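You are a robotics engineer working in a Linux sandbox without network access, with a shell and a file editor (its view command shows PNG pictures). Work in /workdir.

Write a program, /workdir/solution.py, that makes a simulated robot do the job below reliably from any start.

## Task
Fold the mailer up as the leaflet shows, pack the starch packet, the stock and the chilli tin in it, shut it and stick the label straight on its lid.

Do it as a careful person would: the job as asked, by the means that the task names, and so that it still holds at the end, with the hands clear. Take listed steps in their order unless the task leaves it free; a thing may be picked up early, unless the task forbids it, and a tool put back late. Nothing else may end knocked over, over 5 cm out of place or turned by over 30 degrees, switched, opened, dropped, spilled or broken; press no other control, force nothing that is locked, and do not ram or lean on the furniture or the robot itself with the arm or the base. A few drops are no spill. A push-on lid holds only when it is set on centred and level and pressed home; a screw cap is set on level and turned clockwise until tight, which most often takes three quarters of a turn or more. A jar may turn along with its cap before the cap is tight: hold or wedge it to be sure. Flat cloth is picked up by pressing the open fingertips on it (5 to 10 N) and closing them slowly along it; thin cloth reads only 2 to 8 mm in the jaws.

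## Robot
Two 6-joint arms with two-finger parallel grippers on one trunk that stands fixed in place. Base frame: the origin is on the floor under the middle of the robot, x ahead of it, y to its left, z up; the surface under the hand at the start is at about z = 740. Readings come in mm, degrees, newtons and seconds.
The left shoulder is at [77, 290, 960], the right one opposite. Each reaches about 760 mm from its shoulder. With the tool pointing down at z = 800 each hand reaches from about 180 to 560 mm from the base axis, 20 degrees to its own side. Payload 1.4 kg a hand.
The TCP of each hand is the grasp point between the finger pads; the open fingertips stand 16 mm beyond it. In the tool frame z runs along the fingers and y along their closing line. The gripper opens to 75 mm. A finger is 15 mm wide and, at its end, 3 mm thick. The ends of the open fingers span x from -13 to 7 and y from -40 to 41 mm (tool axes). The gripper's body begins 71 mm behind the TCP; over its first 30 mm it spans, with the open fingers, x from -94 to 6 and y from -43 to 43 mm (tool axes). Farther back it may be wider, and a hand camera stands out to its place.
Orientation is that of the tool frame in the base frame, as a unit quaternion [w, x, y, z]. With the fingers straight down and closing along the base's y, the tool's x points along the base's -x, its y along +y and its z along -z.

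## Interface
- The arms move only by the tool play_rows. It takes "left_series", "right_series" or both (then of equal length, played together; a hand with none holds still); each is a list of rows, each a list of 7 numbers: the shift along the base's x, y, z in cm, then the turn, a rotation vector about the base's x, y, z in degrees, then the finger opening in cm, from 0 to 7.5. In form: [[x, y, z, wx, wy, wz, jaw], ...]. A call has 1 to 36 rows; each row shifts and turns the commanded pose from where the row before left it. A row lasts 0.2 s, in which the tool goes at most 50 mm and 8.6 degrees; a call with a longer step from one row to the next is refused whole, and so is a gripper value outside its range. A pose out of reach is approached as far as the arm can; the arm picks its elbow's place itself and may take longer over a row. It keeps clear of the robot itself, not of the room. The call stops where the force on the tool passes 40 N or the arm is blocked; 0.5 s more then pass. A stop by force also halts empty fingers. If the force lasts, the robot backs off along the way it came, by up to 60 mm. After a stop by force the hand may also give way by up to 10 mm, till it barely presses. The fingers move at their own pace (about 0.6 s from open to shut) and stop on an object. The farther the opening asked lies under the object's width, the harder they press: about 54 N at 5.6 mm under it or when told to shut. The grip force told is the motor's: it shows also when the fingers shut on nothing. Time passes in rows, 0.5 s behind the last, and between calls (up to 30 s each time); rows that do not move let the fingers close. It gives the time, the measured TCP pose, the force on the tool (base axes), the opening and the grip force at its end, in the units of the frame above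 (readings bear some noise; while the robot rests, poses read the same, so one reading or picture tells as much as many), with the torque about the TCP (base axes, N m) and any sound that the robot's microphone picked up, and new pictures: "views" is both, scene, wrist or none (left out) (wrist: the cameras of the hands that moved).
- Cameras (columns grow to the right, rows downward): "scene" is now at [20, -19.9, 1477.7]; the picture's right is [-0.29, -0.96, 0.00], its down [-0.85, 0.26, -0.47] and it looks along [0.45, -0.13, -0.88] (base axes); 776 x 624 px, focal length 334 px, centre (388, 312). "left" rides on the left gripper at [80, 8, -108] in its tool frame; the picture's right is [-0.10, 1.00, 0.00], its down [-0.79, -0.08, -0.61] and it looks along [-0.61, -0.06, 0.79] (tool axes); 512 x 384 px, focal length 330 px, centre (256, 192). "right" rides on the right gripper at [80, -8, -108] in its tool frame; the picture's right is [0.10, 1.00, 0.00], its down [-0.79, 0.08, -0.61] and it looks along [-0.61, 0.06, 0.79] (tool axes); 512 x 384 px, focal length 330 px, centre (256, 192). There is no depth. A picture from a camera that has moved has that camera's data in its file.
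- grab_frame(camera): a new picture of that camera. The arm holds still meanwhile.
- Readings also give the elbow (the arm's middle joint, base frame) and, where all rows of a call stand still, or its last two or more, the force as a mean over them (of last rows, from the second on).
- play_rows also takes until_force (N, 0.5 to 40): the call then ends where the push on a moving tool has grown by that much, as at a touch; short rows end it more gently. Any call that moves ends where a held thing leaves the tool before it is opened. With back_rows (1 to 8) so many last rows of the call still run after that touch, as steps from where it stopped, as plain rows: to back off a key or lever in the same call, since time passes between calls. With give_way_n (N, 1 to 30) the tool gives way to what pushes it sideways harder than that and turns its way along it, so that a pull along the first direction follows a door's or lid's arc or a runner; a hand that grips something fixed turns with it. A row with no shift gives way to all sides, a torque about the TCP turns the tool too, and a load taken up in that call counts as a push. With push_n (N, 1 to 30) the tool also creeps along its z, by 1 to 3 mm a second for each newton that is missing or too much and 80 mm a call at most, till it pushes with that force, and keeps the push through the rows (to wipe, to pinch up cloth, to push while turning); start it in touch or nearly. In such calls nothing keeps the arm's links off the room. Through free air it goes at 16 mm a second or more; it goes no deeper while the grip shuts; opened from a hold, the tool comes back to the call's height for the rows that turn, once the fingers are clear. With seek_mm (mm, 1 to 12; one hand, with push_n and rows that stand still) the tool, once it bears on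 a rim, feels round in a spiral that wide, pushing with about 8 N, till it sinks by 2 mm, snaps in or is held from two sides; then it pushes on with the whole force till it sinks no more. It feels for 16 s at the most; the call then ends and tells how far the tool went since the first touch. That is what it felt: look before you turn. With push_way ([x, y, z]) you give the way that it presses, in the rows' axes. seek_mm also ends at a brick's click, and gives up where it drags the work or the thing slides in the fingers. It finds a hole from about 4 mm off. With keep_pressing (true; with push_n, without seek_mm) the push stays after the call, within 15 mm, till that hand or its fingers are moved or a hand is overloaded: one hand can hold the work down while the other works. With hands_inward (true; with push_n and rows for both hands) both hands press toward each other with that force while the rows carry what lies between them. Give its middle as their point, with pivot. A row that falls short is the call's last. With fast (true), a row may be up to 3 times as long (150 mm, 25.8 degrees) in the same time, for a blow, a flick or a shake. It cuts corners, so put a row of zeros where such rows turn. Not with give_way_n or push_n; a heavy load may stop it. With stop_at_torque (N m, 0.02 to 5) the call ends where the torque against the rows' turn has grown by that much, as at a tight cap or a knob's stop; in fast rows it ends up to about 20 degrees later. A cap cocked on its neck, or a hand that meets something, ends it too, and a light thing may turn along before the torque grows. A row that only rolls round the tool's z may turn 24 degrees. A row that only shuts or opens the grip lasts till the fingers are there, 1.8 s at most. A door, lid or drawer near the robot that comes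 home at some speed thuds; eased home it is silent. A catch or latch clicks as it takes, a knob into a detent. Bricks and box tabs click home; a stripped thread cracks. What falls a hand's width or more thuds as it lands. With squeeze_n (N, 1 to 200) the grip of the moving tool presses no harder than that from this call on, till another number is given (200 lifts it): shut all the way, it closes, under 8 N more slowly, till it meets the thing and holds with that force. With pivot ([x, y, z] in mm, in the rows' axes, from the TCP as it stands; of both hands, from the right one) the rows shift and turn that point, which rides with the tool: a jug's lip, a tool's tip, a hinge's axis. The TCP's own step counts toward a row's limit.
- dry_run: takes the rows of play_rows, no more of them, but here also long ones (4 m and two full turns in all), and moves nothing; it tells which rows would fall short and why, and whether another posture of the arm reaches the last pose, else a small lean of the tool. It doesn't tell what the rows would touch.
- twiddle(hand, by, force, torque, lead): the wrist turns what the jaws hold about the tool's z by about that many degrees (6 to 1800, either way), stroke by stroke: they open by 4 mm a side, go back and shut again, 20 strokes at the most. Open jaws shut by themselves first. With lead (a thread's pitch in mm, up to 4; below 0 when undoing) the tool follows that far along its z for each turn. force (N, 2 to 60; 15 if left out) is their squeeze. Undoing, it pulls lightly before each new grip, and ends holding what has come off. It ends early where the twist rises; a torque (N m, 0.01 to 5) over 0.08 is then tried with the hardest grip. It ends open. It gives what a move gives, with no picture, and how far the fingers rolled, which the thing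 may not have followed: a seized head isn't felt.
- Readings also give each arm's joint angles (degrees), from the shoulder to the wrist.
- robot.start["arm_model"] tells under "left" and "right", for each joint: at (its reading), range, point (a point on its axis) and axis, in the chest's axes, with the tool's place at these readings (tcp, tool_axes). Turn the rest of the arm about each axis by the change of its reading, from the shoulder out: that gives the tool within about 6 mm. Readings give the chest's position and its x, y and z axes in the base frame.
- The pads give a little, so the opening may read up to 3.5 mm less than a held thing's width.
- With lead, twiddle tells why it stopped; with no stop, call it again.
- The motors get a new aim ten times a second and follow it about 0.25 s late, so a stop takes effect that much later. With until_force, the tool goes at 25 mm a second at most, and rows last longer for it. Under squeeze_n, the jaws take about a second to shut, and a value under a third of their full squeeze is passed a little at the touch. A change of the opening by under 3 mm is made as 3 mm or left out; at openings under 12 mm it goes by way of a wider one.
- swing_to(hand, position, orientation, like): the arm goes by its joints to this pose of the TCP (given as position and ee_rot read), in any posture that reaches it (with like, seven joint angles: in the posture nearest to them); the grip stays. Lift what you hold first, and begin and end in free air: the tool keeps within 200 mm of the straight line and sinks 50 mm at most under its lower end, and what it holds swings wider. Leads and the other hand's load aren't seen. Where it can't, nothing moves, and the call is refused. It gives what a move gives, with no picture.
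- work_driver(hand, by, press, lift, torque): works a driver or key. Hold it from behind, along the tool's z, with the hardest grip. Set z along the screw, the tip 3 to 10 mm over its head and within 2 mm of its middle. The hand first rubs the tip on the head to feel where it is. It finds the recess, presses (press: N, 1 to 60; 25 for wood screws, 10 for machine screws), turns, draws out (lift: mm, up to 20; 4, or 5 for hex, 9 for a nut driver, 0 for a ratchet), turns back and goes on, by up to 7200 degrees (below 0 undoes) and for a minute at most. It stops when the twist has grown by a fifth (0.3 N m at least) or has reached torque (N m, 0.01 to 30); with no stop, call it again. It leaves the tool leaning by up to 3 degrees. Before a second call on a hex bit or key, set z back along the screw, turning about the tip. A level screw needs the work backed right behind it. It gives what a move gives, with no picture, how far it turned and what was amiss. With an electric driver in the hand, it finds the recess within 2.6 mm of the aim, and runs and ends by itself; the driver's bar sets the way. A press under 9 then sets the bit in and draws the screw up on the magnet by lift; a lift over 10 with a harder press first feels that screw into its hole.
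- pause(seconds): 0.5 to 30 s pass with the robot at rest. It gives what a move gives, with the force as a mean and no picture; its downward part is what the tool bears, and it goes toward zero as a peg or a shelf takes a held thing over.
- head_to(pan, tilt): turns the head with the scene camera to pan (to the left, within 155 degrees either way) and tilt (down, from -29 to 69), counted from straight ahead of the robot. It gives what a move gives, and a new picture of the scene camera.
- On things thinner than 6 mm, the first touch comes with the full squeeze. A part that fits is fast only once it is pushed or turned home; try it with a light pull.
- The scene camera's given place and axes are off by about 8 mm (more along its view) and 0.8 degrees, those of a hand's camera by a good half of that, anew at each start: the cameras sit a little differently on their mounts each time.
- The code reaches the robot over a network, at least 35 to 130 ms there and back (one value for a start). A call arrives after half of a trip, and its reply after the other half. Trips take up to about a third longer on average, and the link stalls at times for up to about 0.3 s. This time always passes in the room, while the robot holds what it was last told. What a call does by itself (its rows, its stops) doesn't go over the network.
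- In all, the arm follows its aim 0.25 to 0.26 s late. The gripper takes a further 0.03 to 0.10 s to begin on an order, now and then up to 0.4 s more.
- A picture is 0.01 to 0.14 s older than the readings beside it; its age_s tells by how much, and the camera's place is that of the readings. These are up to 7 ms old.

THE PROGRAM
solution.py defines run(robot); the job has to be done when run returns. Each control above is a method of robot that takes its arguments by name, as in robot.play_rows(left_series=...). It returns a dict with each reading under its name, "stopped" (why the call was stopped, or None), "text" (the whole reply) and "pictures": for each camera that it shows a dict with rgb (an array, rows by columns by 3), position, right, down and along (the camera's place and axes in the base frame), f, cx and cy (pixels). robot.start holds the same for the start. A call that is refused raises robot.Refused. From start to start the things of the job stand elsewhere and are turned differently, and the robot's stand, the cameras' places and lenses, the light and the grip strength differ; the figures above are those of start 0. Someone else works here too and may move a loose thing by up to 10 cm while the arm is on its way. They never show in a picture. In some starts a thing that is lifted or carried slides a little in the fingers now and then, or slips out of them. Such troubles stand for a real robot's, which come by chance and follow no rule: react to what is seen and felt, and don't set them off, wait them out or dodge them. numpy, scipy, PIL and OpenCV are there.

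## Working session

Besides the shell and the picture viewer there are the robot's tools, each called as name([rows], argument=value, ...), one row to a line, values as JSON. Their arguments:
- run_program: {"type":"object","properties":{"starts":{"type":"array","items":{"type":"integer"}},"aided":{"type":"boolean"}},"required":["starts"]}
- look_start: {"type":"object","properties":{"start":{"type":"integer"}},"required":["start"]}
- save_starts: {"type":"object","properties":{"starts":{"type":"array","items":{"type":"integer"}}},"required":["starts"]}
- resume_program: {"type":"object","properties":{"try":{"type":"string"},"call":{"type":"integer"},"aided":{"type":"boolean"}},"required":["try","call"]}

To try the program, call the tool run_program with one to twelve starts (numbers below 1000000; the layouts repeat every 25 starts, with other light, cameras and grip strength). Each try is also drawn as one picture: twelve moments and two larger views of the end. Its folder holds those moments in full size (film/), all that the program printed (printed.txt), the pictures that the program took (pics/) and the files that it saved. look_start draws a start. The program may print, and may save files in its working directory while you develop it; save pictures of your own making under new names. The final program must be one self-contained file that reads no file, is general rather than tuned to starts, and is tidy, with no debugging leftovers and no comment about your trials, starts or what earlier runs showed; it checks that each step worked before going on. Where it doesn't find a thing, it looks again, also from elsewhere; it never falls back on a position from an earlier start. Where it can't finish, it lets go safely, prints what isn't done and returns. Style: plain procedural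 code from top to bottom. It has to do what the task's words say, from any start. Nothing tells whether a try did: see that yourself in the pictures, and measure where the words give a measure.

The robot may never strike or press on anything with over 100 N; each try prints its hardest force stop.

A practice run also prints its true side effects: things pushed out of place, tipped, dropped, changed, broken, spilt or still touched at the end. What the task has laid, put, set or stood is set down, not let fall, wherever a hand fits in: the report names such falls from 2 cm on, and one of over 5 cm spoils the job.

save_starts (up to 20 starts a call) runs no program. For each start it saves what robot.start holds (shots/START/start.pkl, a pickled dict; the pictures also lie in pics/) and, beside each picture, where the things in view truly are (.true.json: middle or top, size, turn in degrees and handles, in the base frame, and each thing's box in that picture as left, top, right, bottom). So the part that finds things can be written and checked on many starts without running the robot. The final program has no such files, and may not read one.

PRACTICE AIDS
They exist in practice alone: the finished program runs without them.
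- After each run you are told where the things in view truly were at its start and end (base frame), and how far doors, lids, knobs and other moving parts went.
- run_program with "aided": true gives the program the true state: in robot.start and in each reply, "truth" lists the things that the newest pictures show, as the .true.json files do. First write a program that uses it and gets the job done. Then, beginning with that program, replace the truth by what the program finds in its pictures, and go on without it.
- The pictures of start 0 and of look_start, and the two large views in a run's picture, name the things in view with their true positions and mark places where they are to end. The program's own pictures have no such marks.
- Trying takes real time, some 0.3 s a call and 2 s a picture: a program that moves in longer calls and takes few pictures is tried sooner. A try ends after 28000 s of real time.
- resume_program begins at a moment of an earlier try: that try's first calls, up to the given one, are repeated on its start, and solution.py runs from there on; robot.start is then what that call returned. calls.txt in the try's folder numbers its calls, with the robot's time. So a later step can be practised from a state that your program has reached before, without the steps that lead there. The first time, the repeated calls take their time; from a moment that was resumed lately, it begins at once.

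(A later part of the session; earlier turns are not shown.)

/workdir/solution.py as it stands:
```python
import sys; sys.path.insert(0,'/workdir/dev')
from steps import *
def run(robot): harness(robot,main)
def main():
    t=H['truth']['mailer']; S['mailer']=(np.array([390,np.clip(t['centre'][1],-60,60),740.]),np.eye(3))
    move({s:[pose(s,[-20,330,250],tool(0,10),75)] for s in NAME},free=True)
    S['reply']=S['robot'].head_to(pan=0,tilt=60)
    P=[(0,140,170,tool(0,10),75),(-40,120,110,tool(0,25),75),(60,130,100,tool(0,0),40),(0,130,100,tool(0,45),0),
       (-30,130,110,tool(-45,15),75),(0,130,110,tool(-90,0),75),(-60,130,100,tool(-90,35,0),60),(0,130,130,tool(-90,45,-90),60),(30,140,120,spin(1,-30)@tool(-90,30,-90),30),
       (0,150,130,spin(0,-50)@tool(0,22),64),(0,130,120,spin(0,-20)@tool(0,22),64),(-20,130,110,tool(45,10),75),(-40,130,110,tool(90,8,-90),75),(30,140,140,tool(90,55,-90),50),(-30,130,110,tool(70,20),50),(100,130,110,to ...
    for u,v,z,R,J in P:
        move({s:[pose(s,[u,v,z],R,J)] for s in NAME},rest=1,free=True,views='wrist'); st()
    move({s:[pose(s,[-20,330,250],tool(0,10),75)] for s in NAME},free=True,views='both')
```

```bash
cd /workdir; cat dev/model.py dev/v.py
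```

```text
import numpy as np, cv2
from core import *

# name, parent, outline of the left half on the flat blank (u toward the lid, v to the left); the first point lies on the crease
MIDDLE = [('base', None, [(-61.5, 113), (61.5, 113)]),
          ('front', 'base', [(-61.5, 110), (-134, 110)]),
          ('back', 'base', [(61.5, 110), (134.5, 110)]),
          ('lid', 'back', [(134.5, 102), (254.5, 102)]),
          ('tuck', 'lid', [(254.5, 98), (300, 98), (314, 91), (320.5, 75)])]
SIDES = [('front ear', 'front', [(-63.5, 110), (-63.5, 167.5), (-115, 167.5), (-126, 152), (-130, 134), (-130, 110)]),
         ('back ear', 'back', [(63.5, 110), (63.5, 167.5), (115, 167.5), (126, 152), (130, 134), (130, 110)]),
         ('outer', 'base', [(-61.5, 113), (-61.5, 186), (61.5, 186), (61.5, 113)]),
         ('top', 'outer', [(-58, 186), (-58, 193), (58, 193), (58, 186)]),
         ('inner', 'top', [(-58, 193), (-55.5, 262.5), (55.5, 262.5), (58, 193)]),
         ('wing', 'lid', [(136, 102), (139.5, 120), (150, 136), (167, 153), (186, 166.5), (224, 166.5), (246, 102)])]


def build_model():
    keys, parents, pivots, axes, outlines = [], [], [], [], []
    for name, parent, half in MIDDLE:
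        keys.append(name)
        parents.append(parent)
        pivots.append([half[0][0], 0, 0])
        axes.append([0, -np.sign(half[0][0]), 0])
        outlines.append(np.array(half + [(u, -v) for u, v in half[::-1]]))
    for side in NAME:
        for name, parent, outline in SIDES:
            keys.append((name, side))
            parents.append(parent if parent in keys else (parent, side))
            pivots.append([0, side * outline[0][1], 0])
            axes.append([side, 0, 0])
            outlines.append(np.array(outline) * [1, side])
    parents = [-1] + [keys.index(parent) for parent in parents[1:]]
    chart = np.full((700, 700), -1, np.int16)
    carries = np.eye(len(keys), dtype=bool)
    for k, outline in enumerate(outlines):
        cv2.fillPoly(chart, [np.round(outline[:, ::-1] + 350).astype(np.int32)], k)
        carries[k] |= carries[max(parents[k], 0)]
    edges = []
    for k, outline in enumerate(outlines):
        for a, b in zip(outline, np.roll(outline, -1, 0)):
            length = np.linalg.norm(b - a)
            along, count = (b - a) / length, int(length / 9)
            out = np.array([along[1], -along[0]]) * np.sign((a - outline.mean(0)) @ [along[1], -along[0]])
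            for share in (np.arange(count) + 0.5) / max(count, 1):
                point = a + share * (b - a)
                beyond = chart[tuple(np.round(point + 1.4 * out + 350).astype(int))]
                edges.append([*point, 0, *along, 0, *out, 0, k, beyond < 0 or (beyond != parents[k] and parents[beyond] != k)])
    edges = np.array(edges, float)
    return dict(keys=keys, parents=parents, pivots=np.array(pivots, float), axes=np.array(axes, float), chart=chart, carries=carries, outlines=outlines,
                points=edges[:, :3], along=edges[:, 3:6], out=edges[:, 6:9], panel=edges[:, 9].astype(int), cut=edges[:, 10] > 0)


M = build_model()


def panel_frames(origin, axes, angles):
    turns, shifts = [axes], [origin + 1.5 * axes[:, 2]]
    for parent, pivot, R in zip(M['parents'][1:], M['pivots'][1:], turn(M['axes'][1:] * angles[1:, None])):
        turns.append(turns[parent] @ R)
        shifts.append(shifts[parent] + turns[parent] @ pivot - turns[-1] @ pivot)
    return np.array(turns), np.array(shifts)


def tones(rgb):
    logs = cv2.log(rgb.astype(np.float32) + 8)
    return logs[..., 0], logs[..., 0] - logs[..., 2]


def edge_maps(rgb, warm, grain):
    red, warmth = tones(rgb)
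    needed = warm - np.interp(red, [4.0, 4.8], [0.07, 0.2])
    foreign = cv2.morphologyEx((cv2.blur(warmth, (3, 3)) < needed).astype(np.uint8), cv2.MORPH_OPEN, np.ones((3, 3), np.uint8))
    plain = cv2.GaussianBlur(red + grain * warmth, (0, 0), 0.9)
    gx, gy = (cv2.Sobel(plain, -1, 1 - i, i, scale=1 / 8) for i in (0, 1))
    gxx, gxy, gyy = (cv2.Sobel(plain, -1, 2 - i, i, scale=1 / 4) for i in (0, 1, 2))
    maps = []
    for c, s in zip(*map(np.ndarray.tolist, cos_sin(np.arange(8) * 22.5))):
        y, x = np.mgrid[-3:4, -3:4]
        line = np.maximum(0, 1 - np.abs(c * x + s * y)) * (np.hypot(x, y) < 3.7)
        line = (line / line.sum()).astype(np.float32)
        step, groove = (cv2.filter2D(g, -1, line) for g in (c * gx + s * gy, c * c * gxx + 2 * c * s * gxy + s * s * gyy))
        maps.append(step * step + 2 * np.maximum(groove, 0) ** 2)
    maps = np.array(maps)
    strongest = maps.max(0)
    maps /= cv2.dilate(strongest, np.ones((5, 5), np.uint8)) + 2 * cv2.blur(np.minimum(strongest, 4e-4), (15, 15)) + 1e-4
    return maps, cv2.dilate(foreign, np.ones((5, 5), np.uint8)) > 0


def project(view, points):
    local = (points - view['position']) @ view['axes']
    return view['centre'] + view['f'] * local[..., :2] / np.maximum(local[..., 2:], 1)


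def seen_edges(view, frames):
    turns, shifts = frames
    k = M['panel']
    place = lambda flat: np.einsum('nij,nj->ni', turns[k], flat)
    eyes = np.einsum('kji,kj->ki', turns, view['position'] - shifts)
    inset = np.einsum('kji,nkj->nki', turns, (place(M['points'] - 3 * M['out']) + shifts[k])[:, None] - shifts)
    behind = (inset[..., 2] * np.sign(eyes[:, 2]) < -0.5)
    share = eyes[:, 2] / np.where(behind, eyes[:, 2] - inset[..., 2], 1)
    cells = np.clip(eyes[:, :2] + share[..., None] * (inset - eyes)[..., :2] + 350.5, 0, 699).astype(int)
    hidden = (behind & (M['chart'][cells[..., 0], cells[..., 1]] == np.arange(len(turns)))).any(1)
    rim = M['cut'] & (((eyes[k] - M['points']) * M['out']).sum(1) > 0)
    points = place(M['points'] + np.outer(np.where(rim, 0, 1.5 * np.sign(eyes[k, 2])), [0, 0, 1])) + shifts[k]
    pixels = project(view, points)
    along = project(view, points + place(M['along'])) - pixels
    length = np.linalg.norm(along, axis=1) + 1e-6
    keep = ~hidden & ((points - view['position']) @ view['axes'][:, 2] > 40)
    normals = along[:, ::-1] * [1, -1] / length[:, None]
    return dict(points=points[keep], pixels=pixels[keep], normals=normals[keep], panel=k[keep], length=length[keep], index=np.nonzero(keep)[0],
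                bins=np.round(np.arctan2(normals[keep, 1], normals[keep, 0]) * 8 / np.pi).astype(int) % 8)


def make_view(picture, warm, grain, halve):
    rgb, scale = picture['rgb'], 0.5 if halve else 1.0
    view = dict(position=np.array(picture['position'], float), axes=np.array([picture['right'], picture['down'], picture['along']]).T,
                f=picture['f'] * scale, centre=np.array([picture['cx'], picture['cy']]) * scale - 0.5)
    if halve:
        rgb = cv2.resize(rgb, None, fx=0.5, fy=0.5, interpolation=cv2.INTER_AREA)
    else:
        corner = np.clip(project(view, np.array([450.0, 0, TABLE])) - [190, 150], 0, None).astype(int)
        rgb = rgb[corner[1]:corner[1] + 300, corner[0]:corner[0] + 380]
        view['centre'] = view['centre'] - corner
    sharp, foreign = edge_maps(rgb, warm, grain)
    foreign[[0, -1]] = foreign[:, [0, -1]] = True
    sharp[:, foreign] = 0
    broad = np.array([cv2.GaussianBlur(cv2.dilate(m, np.ones((3, 3), np.uint8)), (0, 0), 1.5) for m in sharp])
    return dict(view, rgb=rgb, foreign=foreign, sharp=sharp, fine=(sharp - 0.25) * ~foreign, broad=(broad - 0.25) * ~foreign, pivot=view['position'])


def nudged(view, twist):
    R = turn(twist[3:])
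    return dict(view, position=view['pivot'] + twist[:3] + R @ (view['position'] - view['pivot']), axes=R @ view['axes'], pivot=view['pivot'] + twist[:3])


def mailer_axes(x):
    return spin(2, x[5]) @ spin(1, x[4]) @ spin(0, x[3])


HINGES, VIEWS = 6, 6 + len(M['keys'])


def linearise(views, x):
    """The model's visible edge points in each view, with the change of their pixels per unit of each entry of x."""
    frames = turns, shifts = panel_frames(x[:3], mailer_axes(x), x[HINGES:VIEWS])
    hinge_axes, hinge_points = np.einsum('kij,kj->ki', turns, M['axes']), np.einsum('kij,kj->ki', turns, M['pivots']) + shifts
    found = []
    for i, view in enumerate(views):
        own = slice(VIEWS + 6 * i, VIEWS + 6 * i + 6)
        view = nudged(view, x[own])
        edges = seen_edges(view, frames)
        inside = ((edges['pixels'] > -25) & (edges['pixels'] < np.add(view['foreign'].shape[::-1], 25))).all(1)
        edges = {key: value[inside] for key, value in edges.items()}
        points = edges['points'][:, None]
        motion = np.zeros((len(points), len(x), 3))
        motion[:, :3] = np.eye(3)
        motion[:, 3:6] = np.radians(np.cross([turns[0][:, 0], spin(2, x[5])[:, 1], [0, 0, 1]], points - x[:3]))
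        motion[:, HINGES:VIEWS] = np.radians(np.cross(hinge_axes, points - hinge_points)) * M['carries'][edges['panel'], :, None]
        motion[:, own] = -np.concatenate([motion[:, :3], np.radians(np.cross(np.eye(3), points - view['pivot']))], 1)
        local, motion = (points - view['position']) @ view['axes'], motion @ view['axes']
        edges['slopes'] = view['f'] * (motion[..., :2] - motion[..., 2:] * local[..., :2] / local[..., 2:]) / local[..., 2:]
        edges['weight'] = np.minimum(edges['length'] * 9, 8) / 4
        found.append(edges)
    return found


def lookup(maps, bins, pixels):
    cells = np.clip(pixels + 0.5, 0, np.array(maps.shape[:0:-1], pixels.dtype) - 1).astype(np.int32)
    return maps[bins, cells[..., 1], cells[..., 0]]


def agreement(views, found, kind='fine'):
    return sum(lookup(view[kind], edges['bins'], edges['pixels']) @ edges['weight'] for view, edges in zip(views, found))


def refine(views, x, mean, inverse_cov, widths=(4, 3, 2, 1.5, 1.2, 1, 1)):
    offsets = np.arange(-8, 8.1, 0.5)
    for width in widths:
        normal, pull = inverse_cov.copy(), inverse_cov @ (mean - x)
        for view, edges in zip(views, linearise(views, x)):
            if not len(edges['bins']):
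                continue
            spots = (edges['pixels'][:, None] + offsets[:, None] * edges['normals'][:, None]).astype(np.float32)
            height, breadth = view['foreign'].shape
            rows = np.clip(spots[..., 1], 0, height - 1) + height * edges['bins'][:, None].astype(np.float32)
            profile = cv2.remap(view['sharp'].reshape(-1, breadth), spots[..., 0], rows, cv2.INTER_LINEAR) ** 2
            peak = (profile * np.exp(-offsets ** 2 / (2 * width ** 2))).argmax(1)
            profile *= np.abs(offsets - offsets[peak, None]) <= 1.5
            miss = profile @ offsets / (profile.sum(1) + 1e-9)
            weight = edges['weight'] * profile.max(1) * np.exp(-miss ** 2 / (2 * (1.3 * width) ** 2)) / max(width, 1.2) ** 2
            slopes = np.einsum('npi,ni->np', edges['slopes'], edges['normals'])
            normal += slopes.T * weight @ slopes
            pull += slopes.T @ (weight * miss)
        x = x + np.linalg.solve(normal, pull)
    return x, normal


def search(views, x, spread, count, rng, keep):
    found = linearise(views, x)
    steps = (rng.standard_normal((count, len(x))) @ spread.T).astype(np.float32)
    steps[0] = 0
    scores = 0
    for view, edges in zip(views, found):
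        few = slice(None, None, 1 + len(edges['bins']) // 130)
        slopes = edges['slopes'][few].astype(np.float32)
        pixels = edges['pixels'][few].astype(np.float32) + np.tensordot(steps, slopes, (1, 1))
        scores = scores + lookup(view['broad'], edges['bins'][few], pixels) @ edges['weight'][few] * few.step
    return x + steps[np.argsort(-scores)[:keep]]


def fingertips(picture, guesses):
    """Pixels of the two fingertips: the top ends of the dark shapes near the guesses."""
    tips = []
    for column, row in np.round(guesses).astype(int):
        patch = cv2.resize(picture['rgb'][row - 35:row + 45, column - 35:column + 35].max(2), None, fx=4, fy=4, interpolation=cv2.INTER_CUBIC)
        light = np.median(patch[:60])
        dark = np.percentile(patch[-60:], 10)
        count, labels, stats, _ = cv2.connectedComponentsWithStats((patch < (light + dark) / 2).astype(np.uint8))
        if count < 2 or light < 1.8 * dark:
            return None
        rows, columns = np.nonzero(labels == 1 + stats[1:, cv2.CC_STAT_AREA].argmax())
        end = rows < rows.min() + 12
        tips.append([column - 35 + (columns[end].mean() + 0.5) / 4, row - 35 + rows.min() / 4])
    return np.array(tips)
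import numpy as np, cv2, pickle, glob, sys
sys.path.insert(0,'/workdir/dev')
np.set_printoptions(precision=1,suppress=True,linewidth=200)
def load(run):
    d=sorted(glob.glob('/workdir/runs/*'))[-1] if run=='last' else sorted(glob.glob(f'/workdir/runs/{run}*'))[0]
    return pickle.load(open(d+'/log.pkl','rb'))['log']
def write(im,f='/workdir/pics/m.png'): cv2.imwrite(f,np.ascontiguousarray(im[...,::-1]) if im.ndim==3 else im)
def grid(ims,cols):
    h=max(i.shape[0] for i in ims); w=max(i.shape[1] for i in ims); M=np.zeros((h*((len(ims)+cols-1)//cols),w*cols,3),np.uint8)
    for k,i in enumerate(ims):
        if i.ndim==2: i=np.dstack([i]*3)
        M[h*(k//cols):h*(k//cols)+i.shape[0],w*(k%cols):w*(k%cols)+i.shape[1]]=i
    return M
def u8(x,a,b): return np.clip((x-a)/(b-a)*255,0,255).astype(np.uint8)
def overlay(views,x,scale=2):
    from model import linearise,lookup
    ims=[]
    for v,e in zip(views,linearise(views,x)):
        k=scale if v['rgb'].shape[1]==256 else scale*1.5
        im=cv2.resize(v['rgb'],None,fx=k,fy=k,interpolation=cv2.INTER_CUBIC); im=(255*(im/255.)**.7).astype(np.uint8)
        sc=lookup(v['fine'],e['bins'],e['pixels'])
        for p,n,s in zip(e['pixels'],e['normals'],sc):
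            c=(0,255,0) if s>.05 else (90,90,255) if s==0 else (255,0,0); d=np.array([-n[1],n[0]])*1.5; q=(p+.5)*k-.5
            cv2.line(im,tuple(((q-d)*16).astype(int)),tuple(((q+d)*16).astype(int)),c,1,cv2.LINE_AA,4)
        if k!=scale and len(e['pixels']):
            c=np.clip((np.median(e['pixels'],0)*k-[128*scale,96*scale]).astype(int),0,None); im=im[c[1]:c[1]+int(192*scale),c[0]:c[0]+int(256*scale)]
        ims.append(im)
    return ims
```

```bash
cd /workdir; cat dev/steps.py
```

```text
from h import *
def park(side): return pose(side,[-40,210,190],tool(0,10,-90),50)
def rise(side,height=130):
    p,R,jaw,_=S['aim'][side]
    return [(p,R,jaw,np.zeros(3)),(np.array([p[0],p[1],max(p[2],TABLE+height)]),R,jaw,np.zeros(3))]
def look(tag):
    move({s:rise(s)+[park(s)] for s in NAME},views='both'); st(); true_frame(); mark(tag)
def hold(side,u,v,R=tool(0,15),force=20,jaw=75):
    move({side:[pose(side,[u,v,110],R,jaw),pose(side,[u,v,14],R,jaw)]})
    move({side:[pose(side,[u,v,3],R,jaw),pose(side,[u,v,3],R,jaw,0,[0,0,-force])]},4)
def flap(side,hinge,out,yaw,finger,a,r,lean,N=0,T=0,J=50):
    c,s=cos_sin(a); out=np.array([*out,0.]); up=np.array([0,0,1.])
    radial,along=c*out+s*up,c*up-s*out
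    return pose(side,np.array([*hinge,1.5])+r*radial,tool(yaw,lean,np.degrees(np.arctan2(-out[1],-out[0]))),J,finger,T*along-N*radial)
def lift(side,hinge,out,yaw,finger,L,top,N=7,T=2,views='wrist'):
    A=lambda *a: flap(side,hinge,out,yaw,finger,*a)
    land=A(0,L+12,15)
    move({side:[(land[0]+[0,0,100],*land[1:]),(land[0]+[0,0,12],*land[1:])]})
    move({side:[A(0,L+12,15,0,-3),A(0,L,15,0,-3),A(0,L,15,N,-2),A(0,L,15,N,1)]+[A(a,L+d,l,N*k,T) for a,d,l,k in ((10,0,15,1),(20,0,15,1),(30,0,20,.85),(40,0,30,.7),(50,-2,45,.4),(55,-12,50,.15))]},4,views=views); st('lifted')
    move({side:[A(a,L-15,50,0,T) for a in [*range(70,top,15),top]]},7,views=views); st('over')
    move({side:[A(a,L-15,50) for a in range(top,59,-15)]+[A(45,L+30,40)]},14,views=views); st('back')
def back_ear(side):
    hold(-side,70,70); st('hold')
    lift(side,(92,110),(0,1),0,1,54,170)
    move({side:rise(side),-side:rise(-side)})
def drag(x,y,yaw=0):
    o,A=S['mailer']; a0=np.degrees(np.arctan2(A[1,0],A[0,0])); d=yaw-a0
    n=int(np.ceil(abs(d)/30+1e-6)); goal=np.array([x,y,TABLE])
    for i in range(n):
        frames=[(o+(goal-o)*t/n,spin(2,d/n*(t-i-.5))) for t in np.linspace(i,i+1,5)]
        def P(side,f,z,F=0):
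            S['mailer']=f; return pose(side,[0,105,z],tool(0,15,-60),50,0,[0,0,-F])
        move({s:[P(s,frames[0],70),P(s,frames[0],14)] for s in NAME})
        move({s:[P(s,frames[0],3),P(s,frames[0],3,7)]+[P(s,f,3,7) for f in frames[1:]] for s in NAME},5,rest=2); st('dragged')
        move({s:[P(s,frames[-1],3),P(s,frames[-1],70)] for s in NAME},20,views='wrist'); true_frame(); st()
def ear_point(side,a,lean,jaw,r=40,d=25):
    c,s=cos_sin(a)
    return pose(side,np.array([61.5+r*c-d*s,110,1.5+r*s+d*c]),tool(0,lean),jaw)
def swung(aim,point,vector,jaw=None,push=(0,0,0)):
    o,A=S['mailer']; c=o+A@point; R=turn(A@vector)
    return c+R@(aim[0]-c),R@aim[1],aim[2] if jaw is None else jaw,A@push
def backed(aim,d,jaw=None): return aim[0]-d*aim[1][:,2],aim[1],aim[2] if jaw is None else jaw,np.zeros(3)
def pinch(side,aim,jaw=36,far=80):
    move({side:[backed(aim,far,jaw),backed(aim,45,jaw)]},free=True)
    move({side:[backed(aim,0,jaw)]+[backed(aim,0,0)]*4},12,squeeze_n=200); st('pinched')
def let_go(side,jaw=36,far=80):
    aim=S['aim'][side]; move({side:[backed(aim,0,jaw)]*3+[backed(aim,far,jaw)]},20)
def tilt_back_wall(side,by,press=2):
    aim=S['aim'][side]
    move({side:[swung(aim,[61.5,0,1.5],[0,-a,0],None,[0,0,-press]) for a in np.linspace(0,by,7)]},8,views='wrist'); st('tilted')
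def carry(x,y,yaw=0):
    o,A=S['mailer']; a0=np.degrees(np.arctan2(A[1,0],A[0,0])); goal=np.array([x,y,TABLE])
    def moved(aim,t,up):
        R=spin(2,t*(yaw-a0)); return o+t*(goal-o)+R@(aim[0]-o)+[0,0,up],R@aim[1],0,np.zeros(3)
    move({s:[moved(S['aim'][s],t,up) for t,up in ((0,3),(.33,3),(.67,3),(1,3),(1,0))] for s in NAME},10,views='wrist')
    S['mailer']=goal,spin(2,yaw); st('carried')
def back_wall(x,y):
    pinch(LEFT,ear_point(LEFT,0,0,0)); tilt_back_wall(LEFT,48)
    pinch(RIGHT,ear_point(RIGHT,48,0,0)); carry(x,y)
    let_go(LEFT); tilt_back_wall(RIGHT,47); tilt_back_wall(RIGHT,-47); let_go(RIGHT)
def front_wall():
    pinch(RIGHT,ear_point(RIGHT,38,35,0)); tilt_back_wall(RIGHT,-22)
    P=lambda u,z,lean=30: pose(LEFT,[u,80,z],tool(-90,lean,0),60,-1)
    move({LEFT:[P(-135,130,15),P(-140,26,15)]}); move({LEFT:[P(-108,24)]},10,views='both'); st('under')
    tilt_back_wall(RIGHT,8); let_go(RIGHT); move({RIGHT:rise(RIGHT)},views='both'); st('let go')
    H=lambda u,z,F=0: pose(RIGHT,[u,58,z],tool(0,5),60,0,[0,0,-F])
    move({RIGHT:[H(26,110),H(26,40)]}); move({RIGHT:[H(23,3),H(23,3,20)]},5,views='wrist'); st('hold')
    A=lambda *a: flap(LEFT,(-61.5,80),(-1,0),-90,-1,*a,J=60)
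    move({LEFT:[A(50,52,35,0,2),A(70,55,42,0,3),A(90,56,50,0,3)]},7,views='both'); st('up')
    move({LEFT:[A(a,56,50,0,4) for a in (110,130,150,165)]+[A(175,56,50,0,8)]},7,views='both'); st('over')
    move({LEFT:[A(a,56,50) for a in (150,130,110,90)]+[A(70,60,45),A(60,110,30)]},14,views='both'); st('back'); mark('front wall')
def tip_error(side):
    p,R=measured(side); aim=S['aim'][side]
    return p+R@[2,0,16]-aim[0]-aim[1]@[2,0,16]
def fold(side,aim_at,angles,force,views='none'):
    """aim_at(a,T) ; force(a) expected ; adapts to lag"""
    extra=np.zeros(3)
    def A(a):
        p,R,jaw,push=aim_at(a,force(a)); return p,R,jaw,push+extra
    for a0,a1 in zip(angles,angles[1:]):
        if not move({side:[A(a) for a in np.linspace(a0,a1,4)[1:]]},8,views=views): return False
        extra=np.clip(extra-0.2*tip_error(side),-6,6); st(f'a={a1} extra={extra}')
    return True
def front_fold():
    A=lambda a,T=0,r=None: flap(LEFT,(-61.5,80),(-1,0),-90,-1,a,r or np.interp(a,[20,50],[57,60]),np.interp(a,[20,60,100,140,170],[30,35,50,50,35]),0,T,J=60)
    fold(LEFT,A,[25,50,80,105,125,140],lambda a:2+a*.04,'wrist')
    H=lambda u,z,F=0: pose(RIGHT,[u,58,z],tool(0,5),60,0,[0,0,-F])
    move({RIGHT:[H(23,3,10)]},5)
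    fold(LEFT,A,[140,150,160,170,176],lambda a:7.6+(a-140)*.35,'wrist')
    move({LEFT:[A(a,(a-90)*.08) for a in (150,130,110,90)]+[A(70,0,62),A(60,0,110)],RIGHT:[H(23,3,20)]},10,views='both'); st('back'); mark('front wall')
def holder(side,u=10,v=150,F=20):
    H=lambda z,F=0: pose(side,[u,v,z],tool(-90,0),60,0,[0,0,-F])
    move({side:rise(side)+[H(130),H(16)]}); move({side:[H(3),H(3,F)]},5); st('hold')
def ear_grip(side,wall,e,jaw=0,d=38,h=40,lean=8,off=0,up=0):
    W=spin(1,wall-90); E=spin(2,-e)
    return pose(side,[-61.5,110,1.5]+W@E@[off,d,h+up],W@E@tool(90,lean,-90),jaw)
def front_ear(side,wall,e0):
    e1=e0
    while margin(side,ear_grip(side,wall,e1))[0]<4: e1+=2
    off=-38*np.sin(np.radians(e1-e0)); dbg('e1',e1,off)
    G=lambda *a,**k: ear_grip(side,*a,**k)
    move({side:rise(side,140)+[G(wall,max(e1,60),66,off=off,up=100),G(wall,e1,66,off=off,up=60),G(wall,e1,66,off=off,up=35)]})
    move({side:[G(wall,e1,66,off=off)]},12,views='wrist'); st('around')
    move({side:[G(wall,e1,40,off=off),G(86,e1,20,off=off/2),G(84,e1,0)]+[G(84,e1,0)]*3},12,squeeze_n=200,views='wrist'); st('pinched')
    move({side:[G(82,e) for e in np.linspace(e1,90,7)]},10,views='wrist'); st('90')
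    move({side:[G(84,e) for e in (110,130,145)]},8,views='wrist'); st('145')
    move({side:[G(84,e) for e in (155,168)]},8,views='wrist'); st('168')
    move({side:[G(84,e) for e in (140,120,100,84)]},12)
    let_go(side,36,70); move({side:rise(side)},views='both'); st('let go')
def side_holder(side,F=20):
    H=lambda z,F=0: pose(side,[-25,175,z],tool(0,5),46,0,[0,0,-F])
    move({side:rise(side)+[H(130),H(30)]},free=True); move({side:[H(3),H(3,F)]},5); st('hold')
def on_inner(outer,inner,r):
    c,s=cos_sin(outer); c2,s2=cos_sin((outer+inner)/2); c3,s3=cos_sin(inner)
    return 113+73*c+7*c2+r*c3,1.5+73*s+7*s2+r*s3
def side_lift(side):
    L=72; A=lambda *a,**k: flap(side,(0,190),(0,1),0,1,*a,**k); N=5; T=1
    land=A(0,L+9,15)
    move({side:rise(side)+[(land[0]+[0,0,100],*land[1:]),(land[0]+[0,0,40],*land[1:])]},free=True)
    move({side:[A(0,L+9,15,0,-3),A(0,L,15,0,-3),A(0,L,15,N,-2),A(0,L,15,N,1)]+[A(a,L+d,l,N*k,T) for a,d,l,k in ((10,0,15,1),(20,0,15,1),(30,0,20,.85),(40,0,30,.7),(50,-2,45,.6),(58,-10,50,.4),(62,-22,45,.3))]},4,views='wrist'); st('lifted')
    move({side:[A(62,L-22,l,J=J) for J,l in ((44,38),(34,32),(22,28),(8,28),(0,28),(0,28),(0,28))]},views='wrist',squeeze_n=200); st('pinched')
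    if S['reply'][NAME[side]+'_width']<1: raise SystemExit
    G=lambda o,i: pose(side,[0,*on_inner(o,i,47)],tool(0,90-i,-90),0)
    move({side:[G(20,70),G(45,85),G(70,105),G(88,123)]},8,views='both'); st('over')
    move({side:[G(70,102),G(48,82)]},10); let_go(side,40,60); move({side:rise(side,190)},views='both'); st('back')
def hold_back_wall():
    a=ang('back wall')
    pinch(LEFT,ear_point(LEFT,a,15,0),far=65); tilt_back_wall(LEFT,54-a)
    move({RIGHT:rise(RIGHT,130)})
    pinch(RIGHT,ear_point(RIGHT,54,6,0),far=65); let_go(LEFT); move({LEFT:rise(LEFT,170)+[park(LEFT)]})
    tilt_back_wall(RIGHT,39)
    p,R,jaw,_=S['aim'][RIGHT]; move({RIGHT:[(p,R,jaw,np.array([0,0,-15.]))]},5,views='both'); st('held')
def fork(side,v,z,lean,J,push=(0,0,0),u=-20,fwd=22):
    return pose(side,[u,v,z],spin(0,-lean)@tool(0,fwd),J,-1,push)
def side_roll(side):
    F=lambda *a: fork(side,*a)
    def G(o,i,lean,J,T,r=50):
        c,s=cos_sin(i); v,z=on_inner(o,i,r); return F(v+2*s,z-2*c,lean,J,[0,-T*s,T*c])
    move({side:[F(235,200,45,64),F(225,95,55,64)]},free=True,views='wrist'); st('beside')
    move({side:[G(38,61,55,64,0),G(55,78,55,64,1),G(72,95,55,64,1.5),G(88,112,55,64,2)]},8,views='both'); st('upright')
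    move({side:[G(90,135,52,64,3),G(90,155,38,62,3),G(90,180,14,60,3)]},6,views='both'); st('over')
    move({side:[G(90,200,0,56,3),G(90,220,0,48,3),G(90,240,0,35,3)]},3,views='both'); st('down')
    move({side:[G(90,255,0,23,3),G(90,265,0,12,2),F(105,24,0,0,[0,0,-3])]},2,rest=3,views='both'); st('shut')
def side_click(side):
    F=lambda z,J,f,u=22,fwd=38: pose(side,[u,109.5,z],tool(0,fwd),J,0,[0,0,-f])
    move({side:[F(26,18,0,-20,22),F(28,18,0,-20,22),F(28,18,0)]},8,views='wrist'); st('loose')
    move({side:[F(14,15,0),F(12,14,12)]},4,views='wrist'); st('12N')
    move({side:[F(10,14,25)]},4,rest=2,views='wrist'); st('25N')
    move({side:[F(10,0,25)]*4},4,views='wrist'); st('squeezed')
    move({side:[F(12,0,0)]},8,views='wrist'); st('eased')
def side_lift2(side,u=-5):
    L=72; N=5; T=1
    def A(a,r,lean,N=0,T=0,J=50,fwd=0):
        c,s=cos_sin(a)
        return pose(side,[u,190+r*c,1.5+r*s],spin(0,-lean)@tool(0,fwd),J,1,[0,-T*s-N*c,T*c-N*s])
    land=A(0,L+9,15)
    move({side:rise(side)+[(land[0]+[0,0,100],*land[1:]),(land[0]+[0,0,40],*land[1:])]},free=True)
    move({side:[A(0,L+11,15,0,-3)]},6,rest=1)
    move({side:[A(0,L,15,0,-3),A(0,L,15,N,-2)]*1+[A(0,L,15,N,-2)]*2+[A(0,L,15,N,1)]+[A(a,L+d,l,N*k,T,fwd=f) for a,d,l,k,f in ((10,0,15,1,0),(20,0,15,1,0),(30,0,20,.85,0),(40,0,30,.7,0),(50,-2,45,.6,5),(58,-10,50,.4,12),(62,-22,45,.3,20))]},4,views='wrist'); st('lifted')
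    move({side:[A(62,L-22,l,J=J,fwd=20) for J,l in ((44,38),(34,32),(22,28),(8,28),(0,28),(0,28),(0,28))]},views='wrist',squeeze_n=200); st('pinched')
    if S['reply'][NAME[side]+'_width']<1: raise SystemExit
    G=lambda o,i: pose(side,[u,*on_inner(o,i,47)],spin(0,i-90)@tool(0,20),0)
    move({side:[G(20,70),G(45,85),G(70,105),G(88,123)]},8,views='both'); st('over')
    move({side:[G(70,102),G(48,82)]},10); let_go(side,40,60); move({side:rise(side,190)},views='both'); st('back')
def wall_holder(side,F=12):
    P=lambda z,J,f=0: pose(side,[-10,109.5,z],tool(0,22),J,0,[0,0,-f])
    move({side:rise(side,170)+[P(170,44),P(110,44)]},free=True)
    move({side:[P(40,44)]+[P(40,0)]*4+[P(40,0,F)]},15,squeeze_n=200,views='wrist'); st('held')
def latch(side):
    F=lambda z,J,f,u=22,fwd=38: pose(side,[u,109.5,z],tool(0,fwd),J,0,[0,0,-f])
    move({side:[F(26,18,0,-20,22),F(28,18,0,-20,22),F(28,18,0)]},8,views='wrist'); st('loose')
    move({side:[F(14,15,0),F(12,14,12)]},4,views='wrist'); st('12N')
    for i in range(3):
        move({side:[F(12,0,12)]*5},squeeze_n=25,views='wrist'); st('squeezed'); heard='heard' in S['reply']
        move({side:[F(12,13,12)]*3},views='wrist'); st('open')
        if heard or 'heard' in S['reply']: break
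    move({side:[F(14,13,0)]},6); let_go(side,40,70); move({side:rise(side,170)},views='both'); st('off')
def side_roll2(side,press=12):
    held=S['aim'][-side]
    Hd=lambda t: swung(held,[0,-side*113,0],[side*t,0,0],None,[0,0,-press])
    def G(t,o,i,lean,J,T,r=52,gap=2):
        c,s=cos_sin(i); v,z=on_inner(o,i,r)
        p=spin(0,t)@[0,v+gap*s+113,z-gap*c]; c,s=cos_sin(i+t)
        return fork(side,p[1]-113,p[2],lean,J,[0,-T*s,T*c])
    move({-side:[Hd(t) for t in (0,10,20,30)]},8,views='both'); st('tilted')
    move({side:[fork(side,290,210,40,64),fork(side,285,150,60,64)]},free=True,views='both'); st('beside')
    move({side:[G(30,0,0,60,64,0,gap=30)]},15,views='both'); st('under')
    def both(steps,speed):
        for a,b in zip(steps,steps[1:]):
            mid=[np.array(a)+(np.array(b)-np.array(a))*k/6 for k in range(1,7)]
            move({side:[G(*m) for m in mid],-side:[Hd(m[0]) for m in mid]},speed,views='wrist'); st(str(b))
    both([(30,0,0,60,64,0,52,30),(30,8,14,60,64,.5,52,2),(15,30,48,58,64,1,52,2),(0,55,78,55,64,1,52,2)],20)
    move({side:[G(0,72,95,55,64,1.5),G(0,88,112,55,64,2)]},8,views='both'); st('upright')
    move({side:[G(0,90,135,52,64,3),G(0,90,155,38,62,3),G(0,90,180,14,60,3)]},6,views='both'); st('over')
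    move({side:[G(0,90,200,0,56,3),G(0,90,220,0,48,3),G(0,90,240,0,35,3)]},3,views='both'); st('down')
    move({side:[G(0,90,255,0,23,3),G(0,90,265,0,12,2),fork(side,105,24,0,0,[0,0,-3])]},2,rest=3,views='both'); st('shut')
def world(tip,R,jaw,push=(0,0,0)): return np.array(tip,float)-R@[2,0,16],R,jaw,np.array(push,float)
def room(side,aim):
    q=inverse(side,*aim[:2]); return min(q[2]-20,86-q[3],116-abs(q[5]))
def pack(name,v,width):
    t=H['truth'][name]; tip=np.array([*t['centre'][:2],747.])
    Rs=[spin(2,t['yaw']+90+sg)@tool(0,26) for sg in ((-90,90) if name!='chilli tin' else (-90,-60,-30,0,30,60,90))]
    R=max(Rs,key=lambda R:room(LEFT,world(tip,R,0)))
    W=lambda z,J:world(tip+[0,0,z],R,J)
    V=lambda v,J: pose(LEFT,[-30,v,125],tool(0,22),J)
    move({LEFT:[V(300,72),W(90,72),W(70,72)]},free=True,views='wrist'); st('above')
    move({LEFT:[W(0,72)]},14,rest=1,views='wrist')
    move({LEFT:[W(0,0)]*5},squeeze_n=25,views='wrist'); st('gripped')
    P=lambda z,J=0,f=0: pose(LEFT,[-3,v,z],tool(0,26),J,0,[0,0,-f])
    move({LEFT:[W(30,0),W(70,0),V(300,0),V(v,0),P(100)]},25,free=True,views='wrist'); st('over box')
    move({LEFT:[P(20)]},14); move({LEFT:[P(6),P(6,0,2)]},4,rest=1,views='wrist'); st('down')
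    move({LEFT:[P(6,width+8)]*3+[P(100,width+8),V(v,width+8)]},14,views='both'); st('out'); dbg(H['truth'][name])
def spread():
    P=lambda z,J: pose(LEFT,[-3,0,z],tool(0,26),J)
    move({LEFT:[P(120,6),P(90,6)]},free=True); move({LEFT:[P(9,6)]},14,rest=1,views='wrist')
    move({LEFT:[P(9,J) for J in (20,30,40,50,60,70,70)]},views='wrist'); st('spread')
    move({LEFT:[P(9,60),P(100,60),pose(LEFT,[-30,0,125],tool(0,22),60)]},14,views='both'); st('out')
def shift_box(side,x,y,yaw=0):
    o,A=S['mailer']; a0=np.degrees(np.arctan2(A[1,0],A[0,0])); goal=np.array([x,y,TABLE]); aim=S['aim'][side]
    def moved(t,up,f=0):
        R=spin(2,t*(yaw-a0)); return o+t*(goal-o)+R@(aim[0]-o)+[0,0,up],R@aim[1],0,np.array([0,0,-f])
    move({side:[moved(0,4),moved(.5,4),moved(1,4),moved(1,0),moved(1,0,12)]},10,views='both'); true_frame(); st('shifted')
def wing_fork(side,z=138):
    R=tool(90,60,-90)
    def W(w,J,T=0,gap=3,r=42):
        c,s=cos_sin(w); return pose(side,[61.5-r*s+gap*c,102+r*c+gap*s,z],R,J,1,[-T*c,-T*s,0])
    move({side:[pose(side,[-20,300,170],tool(30,30,-90),60),W(0,60,0,24,150),W(0,60,0,24,100)]},free=True,views='wrist'); st('beside')
    move({side:[W(0,60,0,24)]},14,views='wrist'); st('behind')
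    move({side:[W(0,60,0,10),W(20,60,1),W(45,60,1.5),W(70,60,2),W(90,60,2.5)]},7,views='wrist'); st('90')
    move({side:[W(110,56,3),W(130,46,3)]},7,views='wrist'); st('130')
    C=pose(side,[58.5,64,z],R,0)
    move({side:[W(150,34,2),W(165,22,1),C,C,C,C]},7,squeeze_n=200,views='both'); st('squeezed')
def wing_release(side,z=138):
    R=tool(90,60,-90)
    move({side:[pose(side,[65,64,z],R,J,-1) for J in (14,28,42,56,70,70)]+[pose(side,[70,110,z+25],R,72,-1),pose(side,[70,210,z+50],R,72,-1)]},14,views='both'); st('released')
def tuck_fork(side,top=130):
    R=tool(-90,45,-90)
    def W(w,J,T=0,gap=3,r=42,v=40):
        c,s=cos_sin(w); return pose(side,[61.5-r*s+gap*c,v,194.5+r*c+gap*s],R,J,-1,[-T*c,0,-T*s])
    move({side:[pose(side,[40,260,220],tool(20,45,-90),60),pose(side,[60,220,235],tool(-45,45,-90),60),W(0,60,0,26,42,150)]},free=True,views='wrist'); st('beside')
    move({side:[W(0,60,0,26)]},14,views='wrist'); st('behind')
    move({side:[W(0,60,0,10),W(20,60,1.5),W(45,60,3),W(70,60,4.5),W(90,58,5.5)]},7,views='both'); st('90')
    move({side:[W(110,48,5),W(top,38,3),W(top,35,0)]},5,rest=2,views='both'); st('corner')
def on_lid(side,d,fwd,J,f=0,h=88,gap=1.5,lean=45):
    c,s=cos_sin(d)
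    return pose(side,[61.5-h*c+gap*s,40,74.5+h*s+gap*c],spin(1,-fwd)@tool(-90,lean,-90),J,1,[-f*s,0,-f*c])
def shut(side,J=35):
    U=lambda *a,**k: on_lid(side,*a,**k)
    move({side:[U(80,7,J),U(65,17,J,.5),U(50,27,J,1)]},8,views='both'); st('50')
    move({side:[U(35,37,J,1.5),U(20,45,J,2)]},6,views='both'); st('20')
    move({side:[U(19,30,46,2),U(18,15,60,2),U(17,8,70,2)]},6,views='both'); st('opened')
    move({side:[U(8,5,70,3),U(0,0,70,5),U(0,0,70,10)]},4,rest=2,views='both'); st('pressed')
    move({side:[U(0,0,70,0),U(0,0,70,0,gap=60)]},6,views='both'); st('off')
def tuck_fork(side,top=130):
    R=tool(-90,45,-90)
    def W(w,T=0,gap=3,r=47,v=40):
        c,s=cos_sin(w); J=np.interp(w,[90,110,130,150,180],[62,54,40,28,6])
        return pose(side,[61.5-r*s+gap*c,v,194.5+r*c+gap*s],R,J,-1,[-T*c,0,-T*s])
    move({side:[pose(side,[40,260,220],tool(20,45,-90),60),pose(side,[60,220,235],tool(-45,45,-90),60),W(0,0,26,47,150)]},free=True); st('beside')
    move({side:[W(0,0,26)]},14); move({side:[W(0,0,8),W(5,2)]},6,views='wrist'); st('behind')
    fold(side,W,[5,20,40,65,90,110,top],lambda a:np.interp(a,[5,20,60,100,130],[2,4,5.5,6.5,5]),'wrist')
    move({side:[W(top,0)]},5,rest=2,views='both'); st('corner')
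def tip_of(aim): return aim[0]+aim[1]@[2,0,16]
def push_round(side,aim_at,start,end,force,step=20,most=12,views='none'):
    grid=np.arange(start-20,end+30,2.0); aims=[aim_at(a) for a in grid]
    finger=lambda p,R,jaw:tip_of((p,R))-R[:,1]*0
    angle=start
    for _ in range(24):
        goal=min(angle+step,end); path=[]
        for a in np.linspace(angle,goal,3)[1:]:
            way=aim_at(a-4)[3]
            path.append((*aim_at(a)[:3],force*way))
        if not move({side:path},7,views=views): return False
        lag=-tip_error(side)@way; r=aim_at.r
        angle=goal-np.degrees(lag/r)
        force=np.clip(force+0.17*lag,0,most); st(f'goal {goal:.0f} at {angle:.0f} T={force:.1f}')
        if angle>end-4: return True
    return False
def tuck_fork(side,top=130):
    R=tool(-90,45,-90)
    def W(w,T=1,gap=3,r=None,v=40):
        r=r or np.interp(w,[30,90],[52,45]); c,s=cos_sin(w); J=np.interp(w,[90,110,130,150,180],[66,56,42,28,6])
        return pose(side,[58-r*s+gap*c,v,194.5+r*c+gap*s],R,J,-1,[-T*c,0,-T*s])
    W.r=48
    if S['aim'][side][0][2]<960:
        move({side:[pose(side,[40,260,220],tool(20,45,-90),60),pose(side,[60,220,235],tool(-45,45,-90),60),W(0,0,28,52,150)]},free=True); st('beside')
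    move({side:[W(0,0,28)]},14)
    push_round(side,W,0,top,4,views='wrist')
    move({side:[W(top,0)]},5,rest=2,views='both'); st('corner')
def tuck_break(side):
    def G(w,J=0,r=28,v=55):
        c,s=cos_sin(w); return pose(side,[61.5-r*s,v,194.5+r*c],spin(1,-w)@tool(-90,45,-90),J)
    move({side:[pose(side,[40,260,220],tool(20,45,-90),50),pose(side,[50,220,260],tool(-45,45,-90),50),backed(G(0,50),100)]},free=True); st('beside')
    move({side:[G(0,50)]+[G(0)]*4},14,squeeze_n=200,views='wrist'); st('pinched')
    move({side:[G(w) for w in range(15,91,15)]},8,views='both'); st('rolled')
    move({side:[G(w) for w in (75,60,48)]},12); let_go(side,44,80); st('let go')
def lean_lid(side,by):
    aim=S['aim'][side]
    move({side:[swung(aim,[61.5,0,74.5],[0,-a,0],None,[0,0,-6]) for a in np.linspace(0,by,5)]},7,views='both'); st('leaned')
def tuck_fork(side,d=45,top=130):
    hu,hz=61.5-120*cos_sin(d)[0],74.5+120*cos_sin(d)[1]
    def W(w,T=1,gap=3,r=44,v=40):
        c,s=cos_sin(w+90-d); J=np.interp(w,[60,90,110,130],[70,70,60,44])
        return pose(side,[hu-r*s+gap*c,v,hz+r*c+gap*s],spin(1,-np.interp(w,[50,130],[10,30]))@tool(-90,30,-90),J,-1,[-T*c,0,-T*s])
    move({side:[W(45,0,70,44,90),W(45,0,40)]},free=True,views='wrist'); st('above')
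    for a,b in ((45,70),(70,95),(95,115),(115,top)):
        move({side:[W(w,np.interp(w,[45,90],[0,5])) for w in np.linspace(a,b,4)]},7,views='wrist'); st(str(b))
    move({side:[W(top,0)]},5,rest=2,views='both'); st('corner')
def corner(side,d,w,r,fwd,f=0,v=40,lean=30,J=None):
    """lower finger on the tuck at r, upper finger on the lid"""
    hu,hz=61.5-120*cos_sin(d)[0],74.5+120*cos_sin(d)[1]
    c,s=cos_sin(w+90-d)
    a_t=(fwd-90)-(180-d+w-360); a_l=-d-(fwd-90)
    depth=r*cos_sin(a_t)[0]
    if J is None: J=r*cos_sin(a_t)[1]+depth*np.tan(np.radians(a_l))+3
    return pose(side,[hu-r*s+1.5*c,v,hz+r*c+1.5*s],spin(1,-fwd)@tool(-90,lean,-90),J,-1,[0,0,-f])
```

```bash
cd /workdir; for r in 050 051 052 053 054 055; do echo "== $r"; cat runs/${r}_start2/solution.py; done; ls runs; cat dev/out.sh dev/mont.py dev/truths.py
```

```text
== 050
import sys; sys.path.insert(0,'/workdir/dev')
from steps import *
def run(robot): harness(robot,main,'049',191)
def main():
    H['brief']=1; true_frame(); C=lambda *a,**k: corner(RIGHT,*a,**k)
    dbg([C(45,w,40,20)[2] for w in (110,120,130)])
    move({RIGHT:[C(45,120,42,25,1),C(45,128,42,22,2)]},5,rest=2,views='both'); st('corner')
    true_frame()
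    aim=S['aim'][LEFT]; p,R=aim[:2]
    L=lambda J,out,up: (p+R[:,1]*0-out*R[:,2]+[0,0,up],R,J,np.zeros(3))
    move({LEFT:[L(10,0,0),L(24,5,0),L(36,20,0),L(44,45,0),L(44,100,0)]},10,views='both'); st('released'); true_frame(); mark('released')
    move({RIGHT:[C(38,128,40,27,2),C(30,125,38,33,2.5)]},5,views='both'); st('30')
    move({RIGHT:[C(24,120,36,36,3),C(20,115,33,38,3)]},5,views='both'); st('20'); true_frame(); mark('in')
== 051
import sys; sys.path.insert(0,'/workdir/dev')
from steps import *
def run(robot): harness(robot,main,'050',195)
def main():
    H['brief']=1; true_frame()
    U=lambda d,fwd,J,f=0,h=92,gap=1.5: on_lid(RIGHT,d,fwd,J,f,h,gap,30)
    move({RIGHT:[U(20,25,50,2),U(19,10,64,2),U(18,0,72,2)]},6,views='both'); st('opened')
    true_frame()
    move({RIGHT:[U(8,-5,72,3),U(0,-8,72,5)]},4,rest=2,views='both'); st('5N')
    move({RIGHT:[U(0,-8,72,12)]},4,rest=2,views='both'); st('12N'); mark('pressed')
    move({RIGHT:[U(0,-8,72,0),U(0,-8,72,0,gap=60)]},6,views='both'); st('off')
    move({s:rise(s,190)+[park(s)] for s in NAME},views='both'); st('parked')
    S['reply']=S['robot'].pause(seconds=20); move({RIGHT:[park(RIGHT)]},views='scene'); st('later'); mark('shut')
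== 052
import sys; sys.path.insert(0,'/workdir/dev')
from steps import *
def run(robot): harness(robot,main,'051',202)
def main():
    H['brief']=1; t=H['truth']['label']; dbg(t)
    o=np.array(t['centre'],float); A=spin(2,t['yaw']+90)
    def W(p,R,J=60): return world(o+A@p,A@R,J)
    for p,R in (([-60,0,90],tool(0,10)),([-90,0,30],tool(0,45)),([-70,90,30],tool(-90,30,90)),([-50,80,-10],tool(-70,45,110))):
        a=W(p,R); dbg(inverse(RIGHT,*a[:2]))
        move({RIGHT:[a]},views='wrist',free=True); st()
== 053
import sys; sys.path.insert(0,'/workdir/dev')
from steps import *
def run(robot): harness(robot,main,'052',203)
def main():
    H['brief']=1; t=H['truth']['label']; dbg(t)
    o=np.array(t['centre'],float); A=spin(2,t['yaw']+90)
    def W(a,z,J,lean=50,yaw=-90): return world(o+A@[a,0,z],A@tool(yaw,lean,0),J)
    for y in (-90,90): dbg(inverse(RIGHT,*W(-33,2,0,50,y)[:2]))
    S['reply']=S['robot'].head_to(pan=-45,tilt=55)
    L=lambda tag: (st(tag),dbg('    ',H['truth']['label']['centre'],H['truth']['label']['yaw'],H['truth']['label']['tilt'],H['truth']['label']['size']))
    move({RIGHT:[W(-80,70,34,30),W(-75,30,34)]},views='both',free=True); L('near')
    move({RIGHT:[W(-35,3,34)]},10,rest=1,views='both'); L('around'); mark('around')
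    move({RIGHT:[W(-35,3,J) for J in (24,14,0,0,0,0)]},squeeze_n=200,views='both'); L('pinched'); mark('pinched')
    move({RIGHT:[W(-40,20,0)]},6,views='both'); L('up')
    move({RIGHT:[W(-45,50,0)]},8,views='both'); L('up')
    move({RIGHT:[W(-50,110,0)]},10,views='both'); L('up'); mark('up')
== 054
import sys; sys.path.insert(0,'/workdir/dev')
from steps import *
def run(robot): harness(robot,main,'053',210)
def main():
    H['brief']=1; true_frame(); o,A=S['mailer']
    def L(tag):
        t=H['truth']['label']; st(tag); dbg('    ',A.T@(t['centre']-o),t['yaw'],t['tilt'],t['size'],t.get('foot_top_z'))
    S['reply']=S['robot'].head_to(pan=0,tilt=60)
    P=lambda u,z,lean=60,J=0,f=0,push=(0,0,0): pose(RIGHT,[u,18,z],tool(90,lean,0),J,f,push)
    Z=lambda th,c=84,lean=60: P(49-c*cos_sin(th)[0],73+c*cos_sin(th)[1],lean)
    dbg(inverse(RIGHT,*Z(36)[:2]),inverse(RIGHT,*Z(4)[:2]))
    move({RIGHT:[pose(RIGHT,[-30,220,190],tool(90,50,0),0),P(-19,160)]},25,views='both',free=True); L('hover'); mark('hover')
    move({RIGHT:[Z(36)]},8,rest=1,views='both'); L('touch')
    move({RIGHT:[Z(26),Z(16,83)]},5,views='both'); L('16')
    move({RIGHT:[Z(10,83),Z(5,82.5)]},4,rest=1,views='both'); L('5'); mark('laid')
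== 055
import sys; sys.path.insert(0,'/workdir/dev')
from steps import *
def run(robot): harness(robot,main,'054',215)
def main():
    H['brief']=1; true_frame(); o,A=S['mailer']
    def L(tag):
        t=H['truth']['label']; st(tag); dbg('    ',A.T@(t['centre']-o),t['yaw'],t['tilt'],t['size'],t.get('foot_top_z'))
    Q=lambda u,z,f=0,J=36: pose(LEFT,[u,-18,z],tool(0,0),J,0,[0,0,-f])
    Q2=lambda u,z,f=0,J=24: pose(LEFT,[u,-18,z],tool(-90,25,-90),J,0,[0,0,-f])
    move({LEFT:[Q2(28,130),Q2(28,95)]},free=True,views='both'); L('above')
    move({LEFT:[Q2(28,74),Q2(28,74,7)]},5,rest=1,views='both'); L('press')
    P=lambda u,z,J=0: pose(RIGHT,[u,18,z],tool(90,60,0),J,1)
    p,R,_,_=S['aim'][RIGHT]; y=R[:,1]*np.sign(R[2,1])
    O=lambda J,back,up=0: (p+y*J/2-back*A[:,0]+[0,0,up],R,J,np.zeros(3))
    move({RIGHT:[O(6,0),O(14,0),O(16,0),O(16,0)]},views='both'); L('open')
    move({RIGHT:[O(16,12)]},4,views='both'); L('back')
    move({RIGHT:[O(16,45)]},6,views='both'); L('back')
    move({RIGHT:rise(RIGHT,160)+[park(RIGHT)]},views='both'); L('away'); mark('away')
    for u in (0,-22,-38):
        move({LEFT:[Q(u+25,90),Q(u,90),Q(u,74),Q(u,74,7),Q(u,74,7),Q(u,74),Q(u,90)]},8,views='both'); L('pressed')
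    move({LEFT:rise(LEFT,160)+[park(LEFT)]},views='both'); L('done'); mark('done')
003_start1
004_start1
005_start1
006_start1
007_start2
008_start2
009_start2
010_start2
011_start2
012_start2
013_start2
014_start2
015_start2
016_start2
017_start2
018_start2
018_start7
018_start9
019_start2
020_start2
021_start2
022_start2
023_start2
024_start2
025_start2
026_start2
027_start2
028_start2
029_start2
030_start2
031_start2
032_start2
033_start2
034_start2
035_start2
036_start2
037_start2
038_start2
039_start2
040_start2
041_start2
042_start2
043_start2
044_start2
045_start2
046_start2
047_start2
048_start2
049_start2
050_start2
051_start2
052_start2
053_start2
054_start2
055_start2
056_start1
056_start12
056_start17
056_start27
056_start5
056_start8
#!/bin/bash
cd /workdir; d=runs/$(ls runs | tail -1); cut -c1-${W:-230} $d/dbg.txt | tail -${N:-70}; grep -A12 Traceback $d/printed.txt
[ -n "$1" ] && python3 dev/mont.py last "$@"
exit 0
import sys,glob
from PIL import Image, ImageDraw
def mont(files,out='/workdir/pics/m.png',cols=3,scale=1.0,crop=None):
    ims=[]
    for f in files:
        im=Image.open(f).convert('RGB')
        if 'scene' in f or 'film' in f:
            if crop: im=im.crop(crop)
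        else: im=im.rotate(180)
        ims.append((f,im))
    W=int(512*scale);H=int(384*scale)
    M=Image.new('RGB',(W*min(cols,len(ims)),H*((len(ims)+cols-1)//cols)))
    for i,(f,im) in enumerate(ims):
        s=min(W/im.width,H/im.height); im=im.resize((int(im.width*s),int(im.height*s)),Image.LANCZOS)
        ImageDraw.Draw(im).text((3,3),f.split('/')[-1],fill=(255,255,0))
        M.paste(im,(W*(i%cols),H*(i//cols)))
    M.save(out)
if __name__=='__main__':
    import argparse
    ap=argparse.ArgumentParser(); ap.add_argument('run'); ap.add_argument('pat',nargs='*'); ap.add_argument('-c',type=int,default=3); ap.add_argument('-s',type=float,default=1); ap.add_argument('--crop',default='218,200,558,455'); ap.add_argument('-o',default='/workdir/pics/m.png'); ap.add_argument('-r',default=':')
    a=ap.parse_args()
    d=sorted(glob.glob('/workdir/runs/*'))[-1] if a.run=='last' else sorted(glob.glob(f'/workdir/runs/{a.run}*'))[0]
    fs=[]
    for p in a.pat or ['']: fs+=sorted(glob.glob(f'{d}/pics/*{p}*.png'))
    fs=[f for f in fs if '/000_' not in f]
    fs=eval(f'fs[{a.r}]')
    print(d,len(fs))
    mont(fs,a.o,a.c,a.s,tuple(map(int,a.crop.split(','))) if a.crop!='0' else None)
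import json,glob
def truth(s):
    T={}
    for f in glob.glob(f'/workdir/shots/{s}/pics/*.true.json'):
        d=json.load(open(f))
        for t in (d if isinstance(d,list) else d.get('things',d)): T[t['name']]=t
    return T
```

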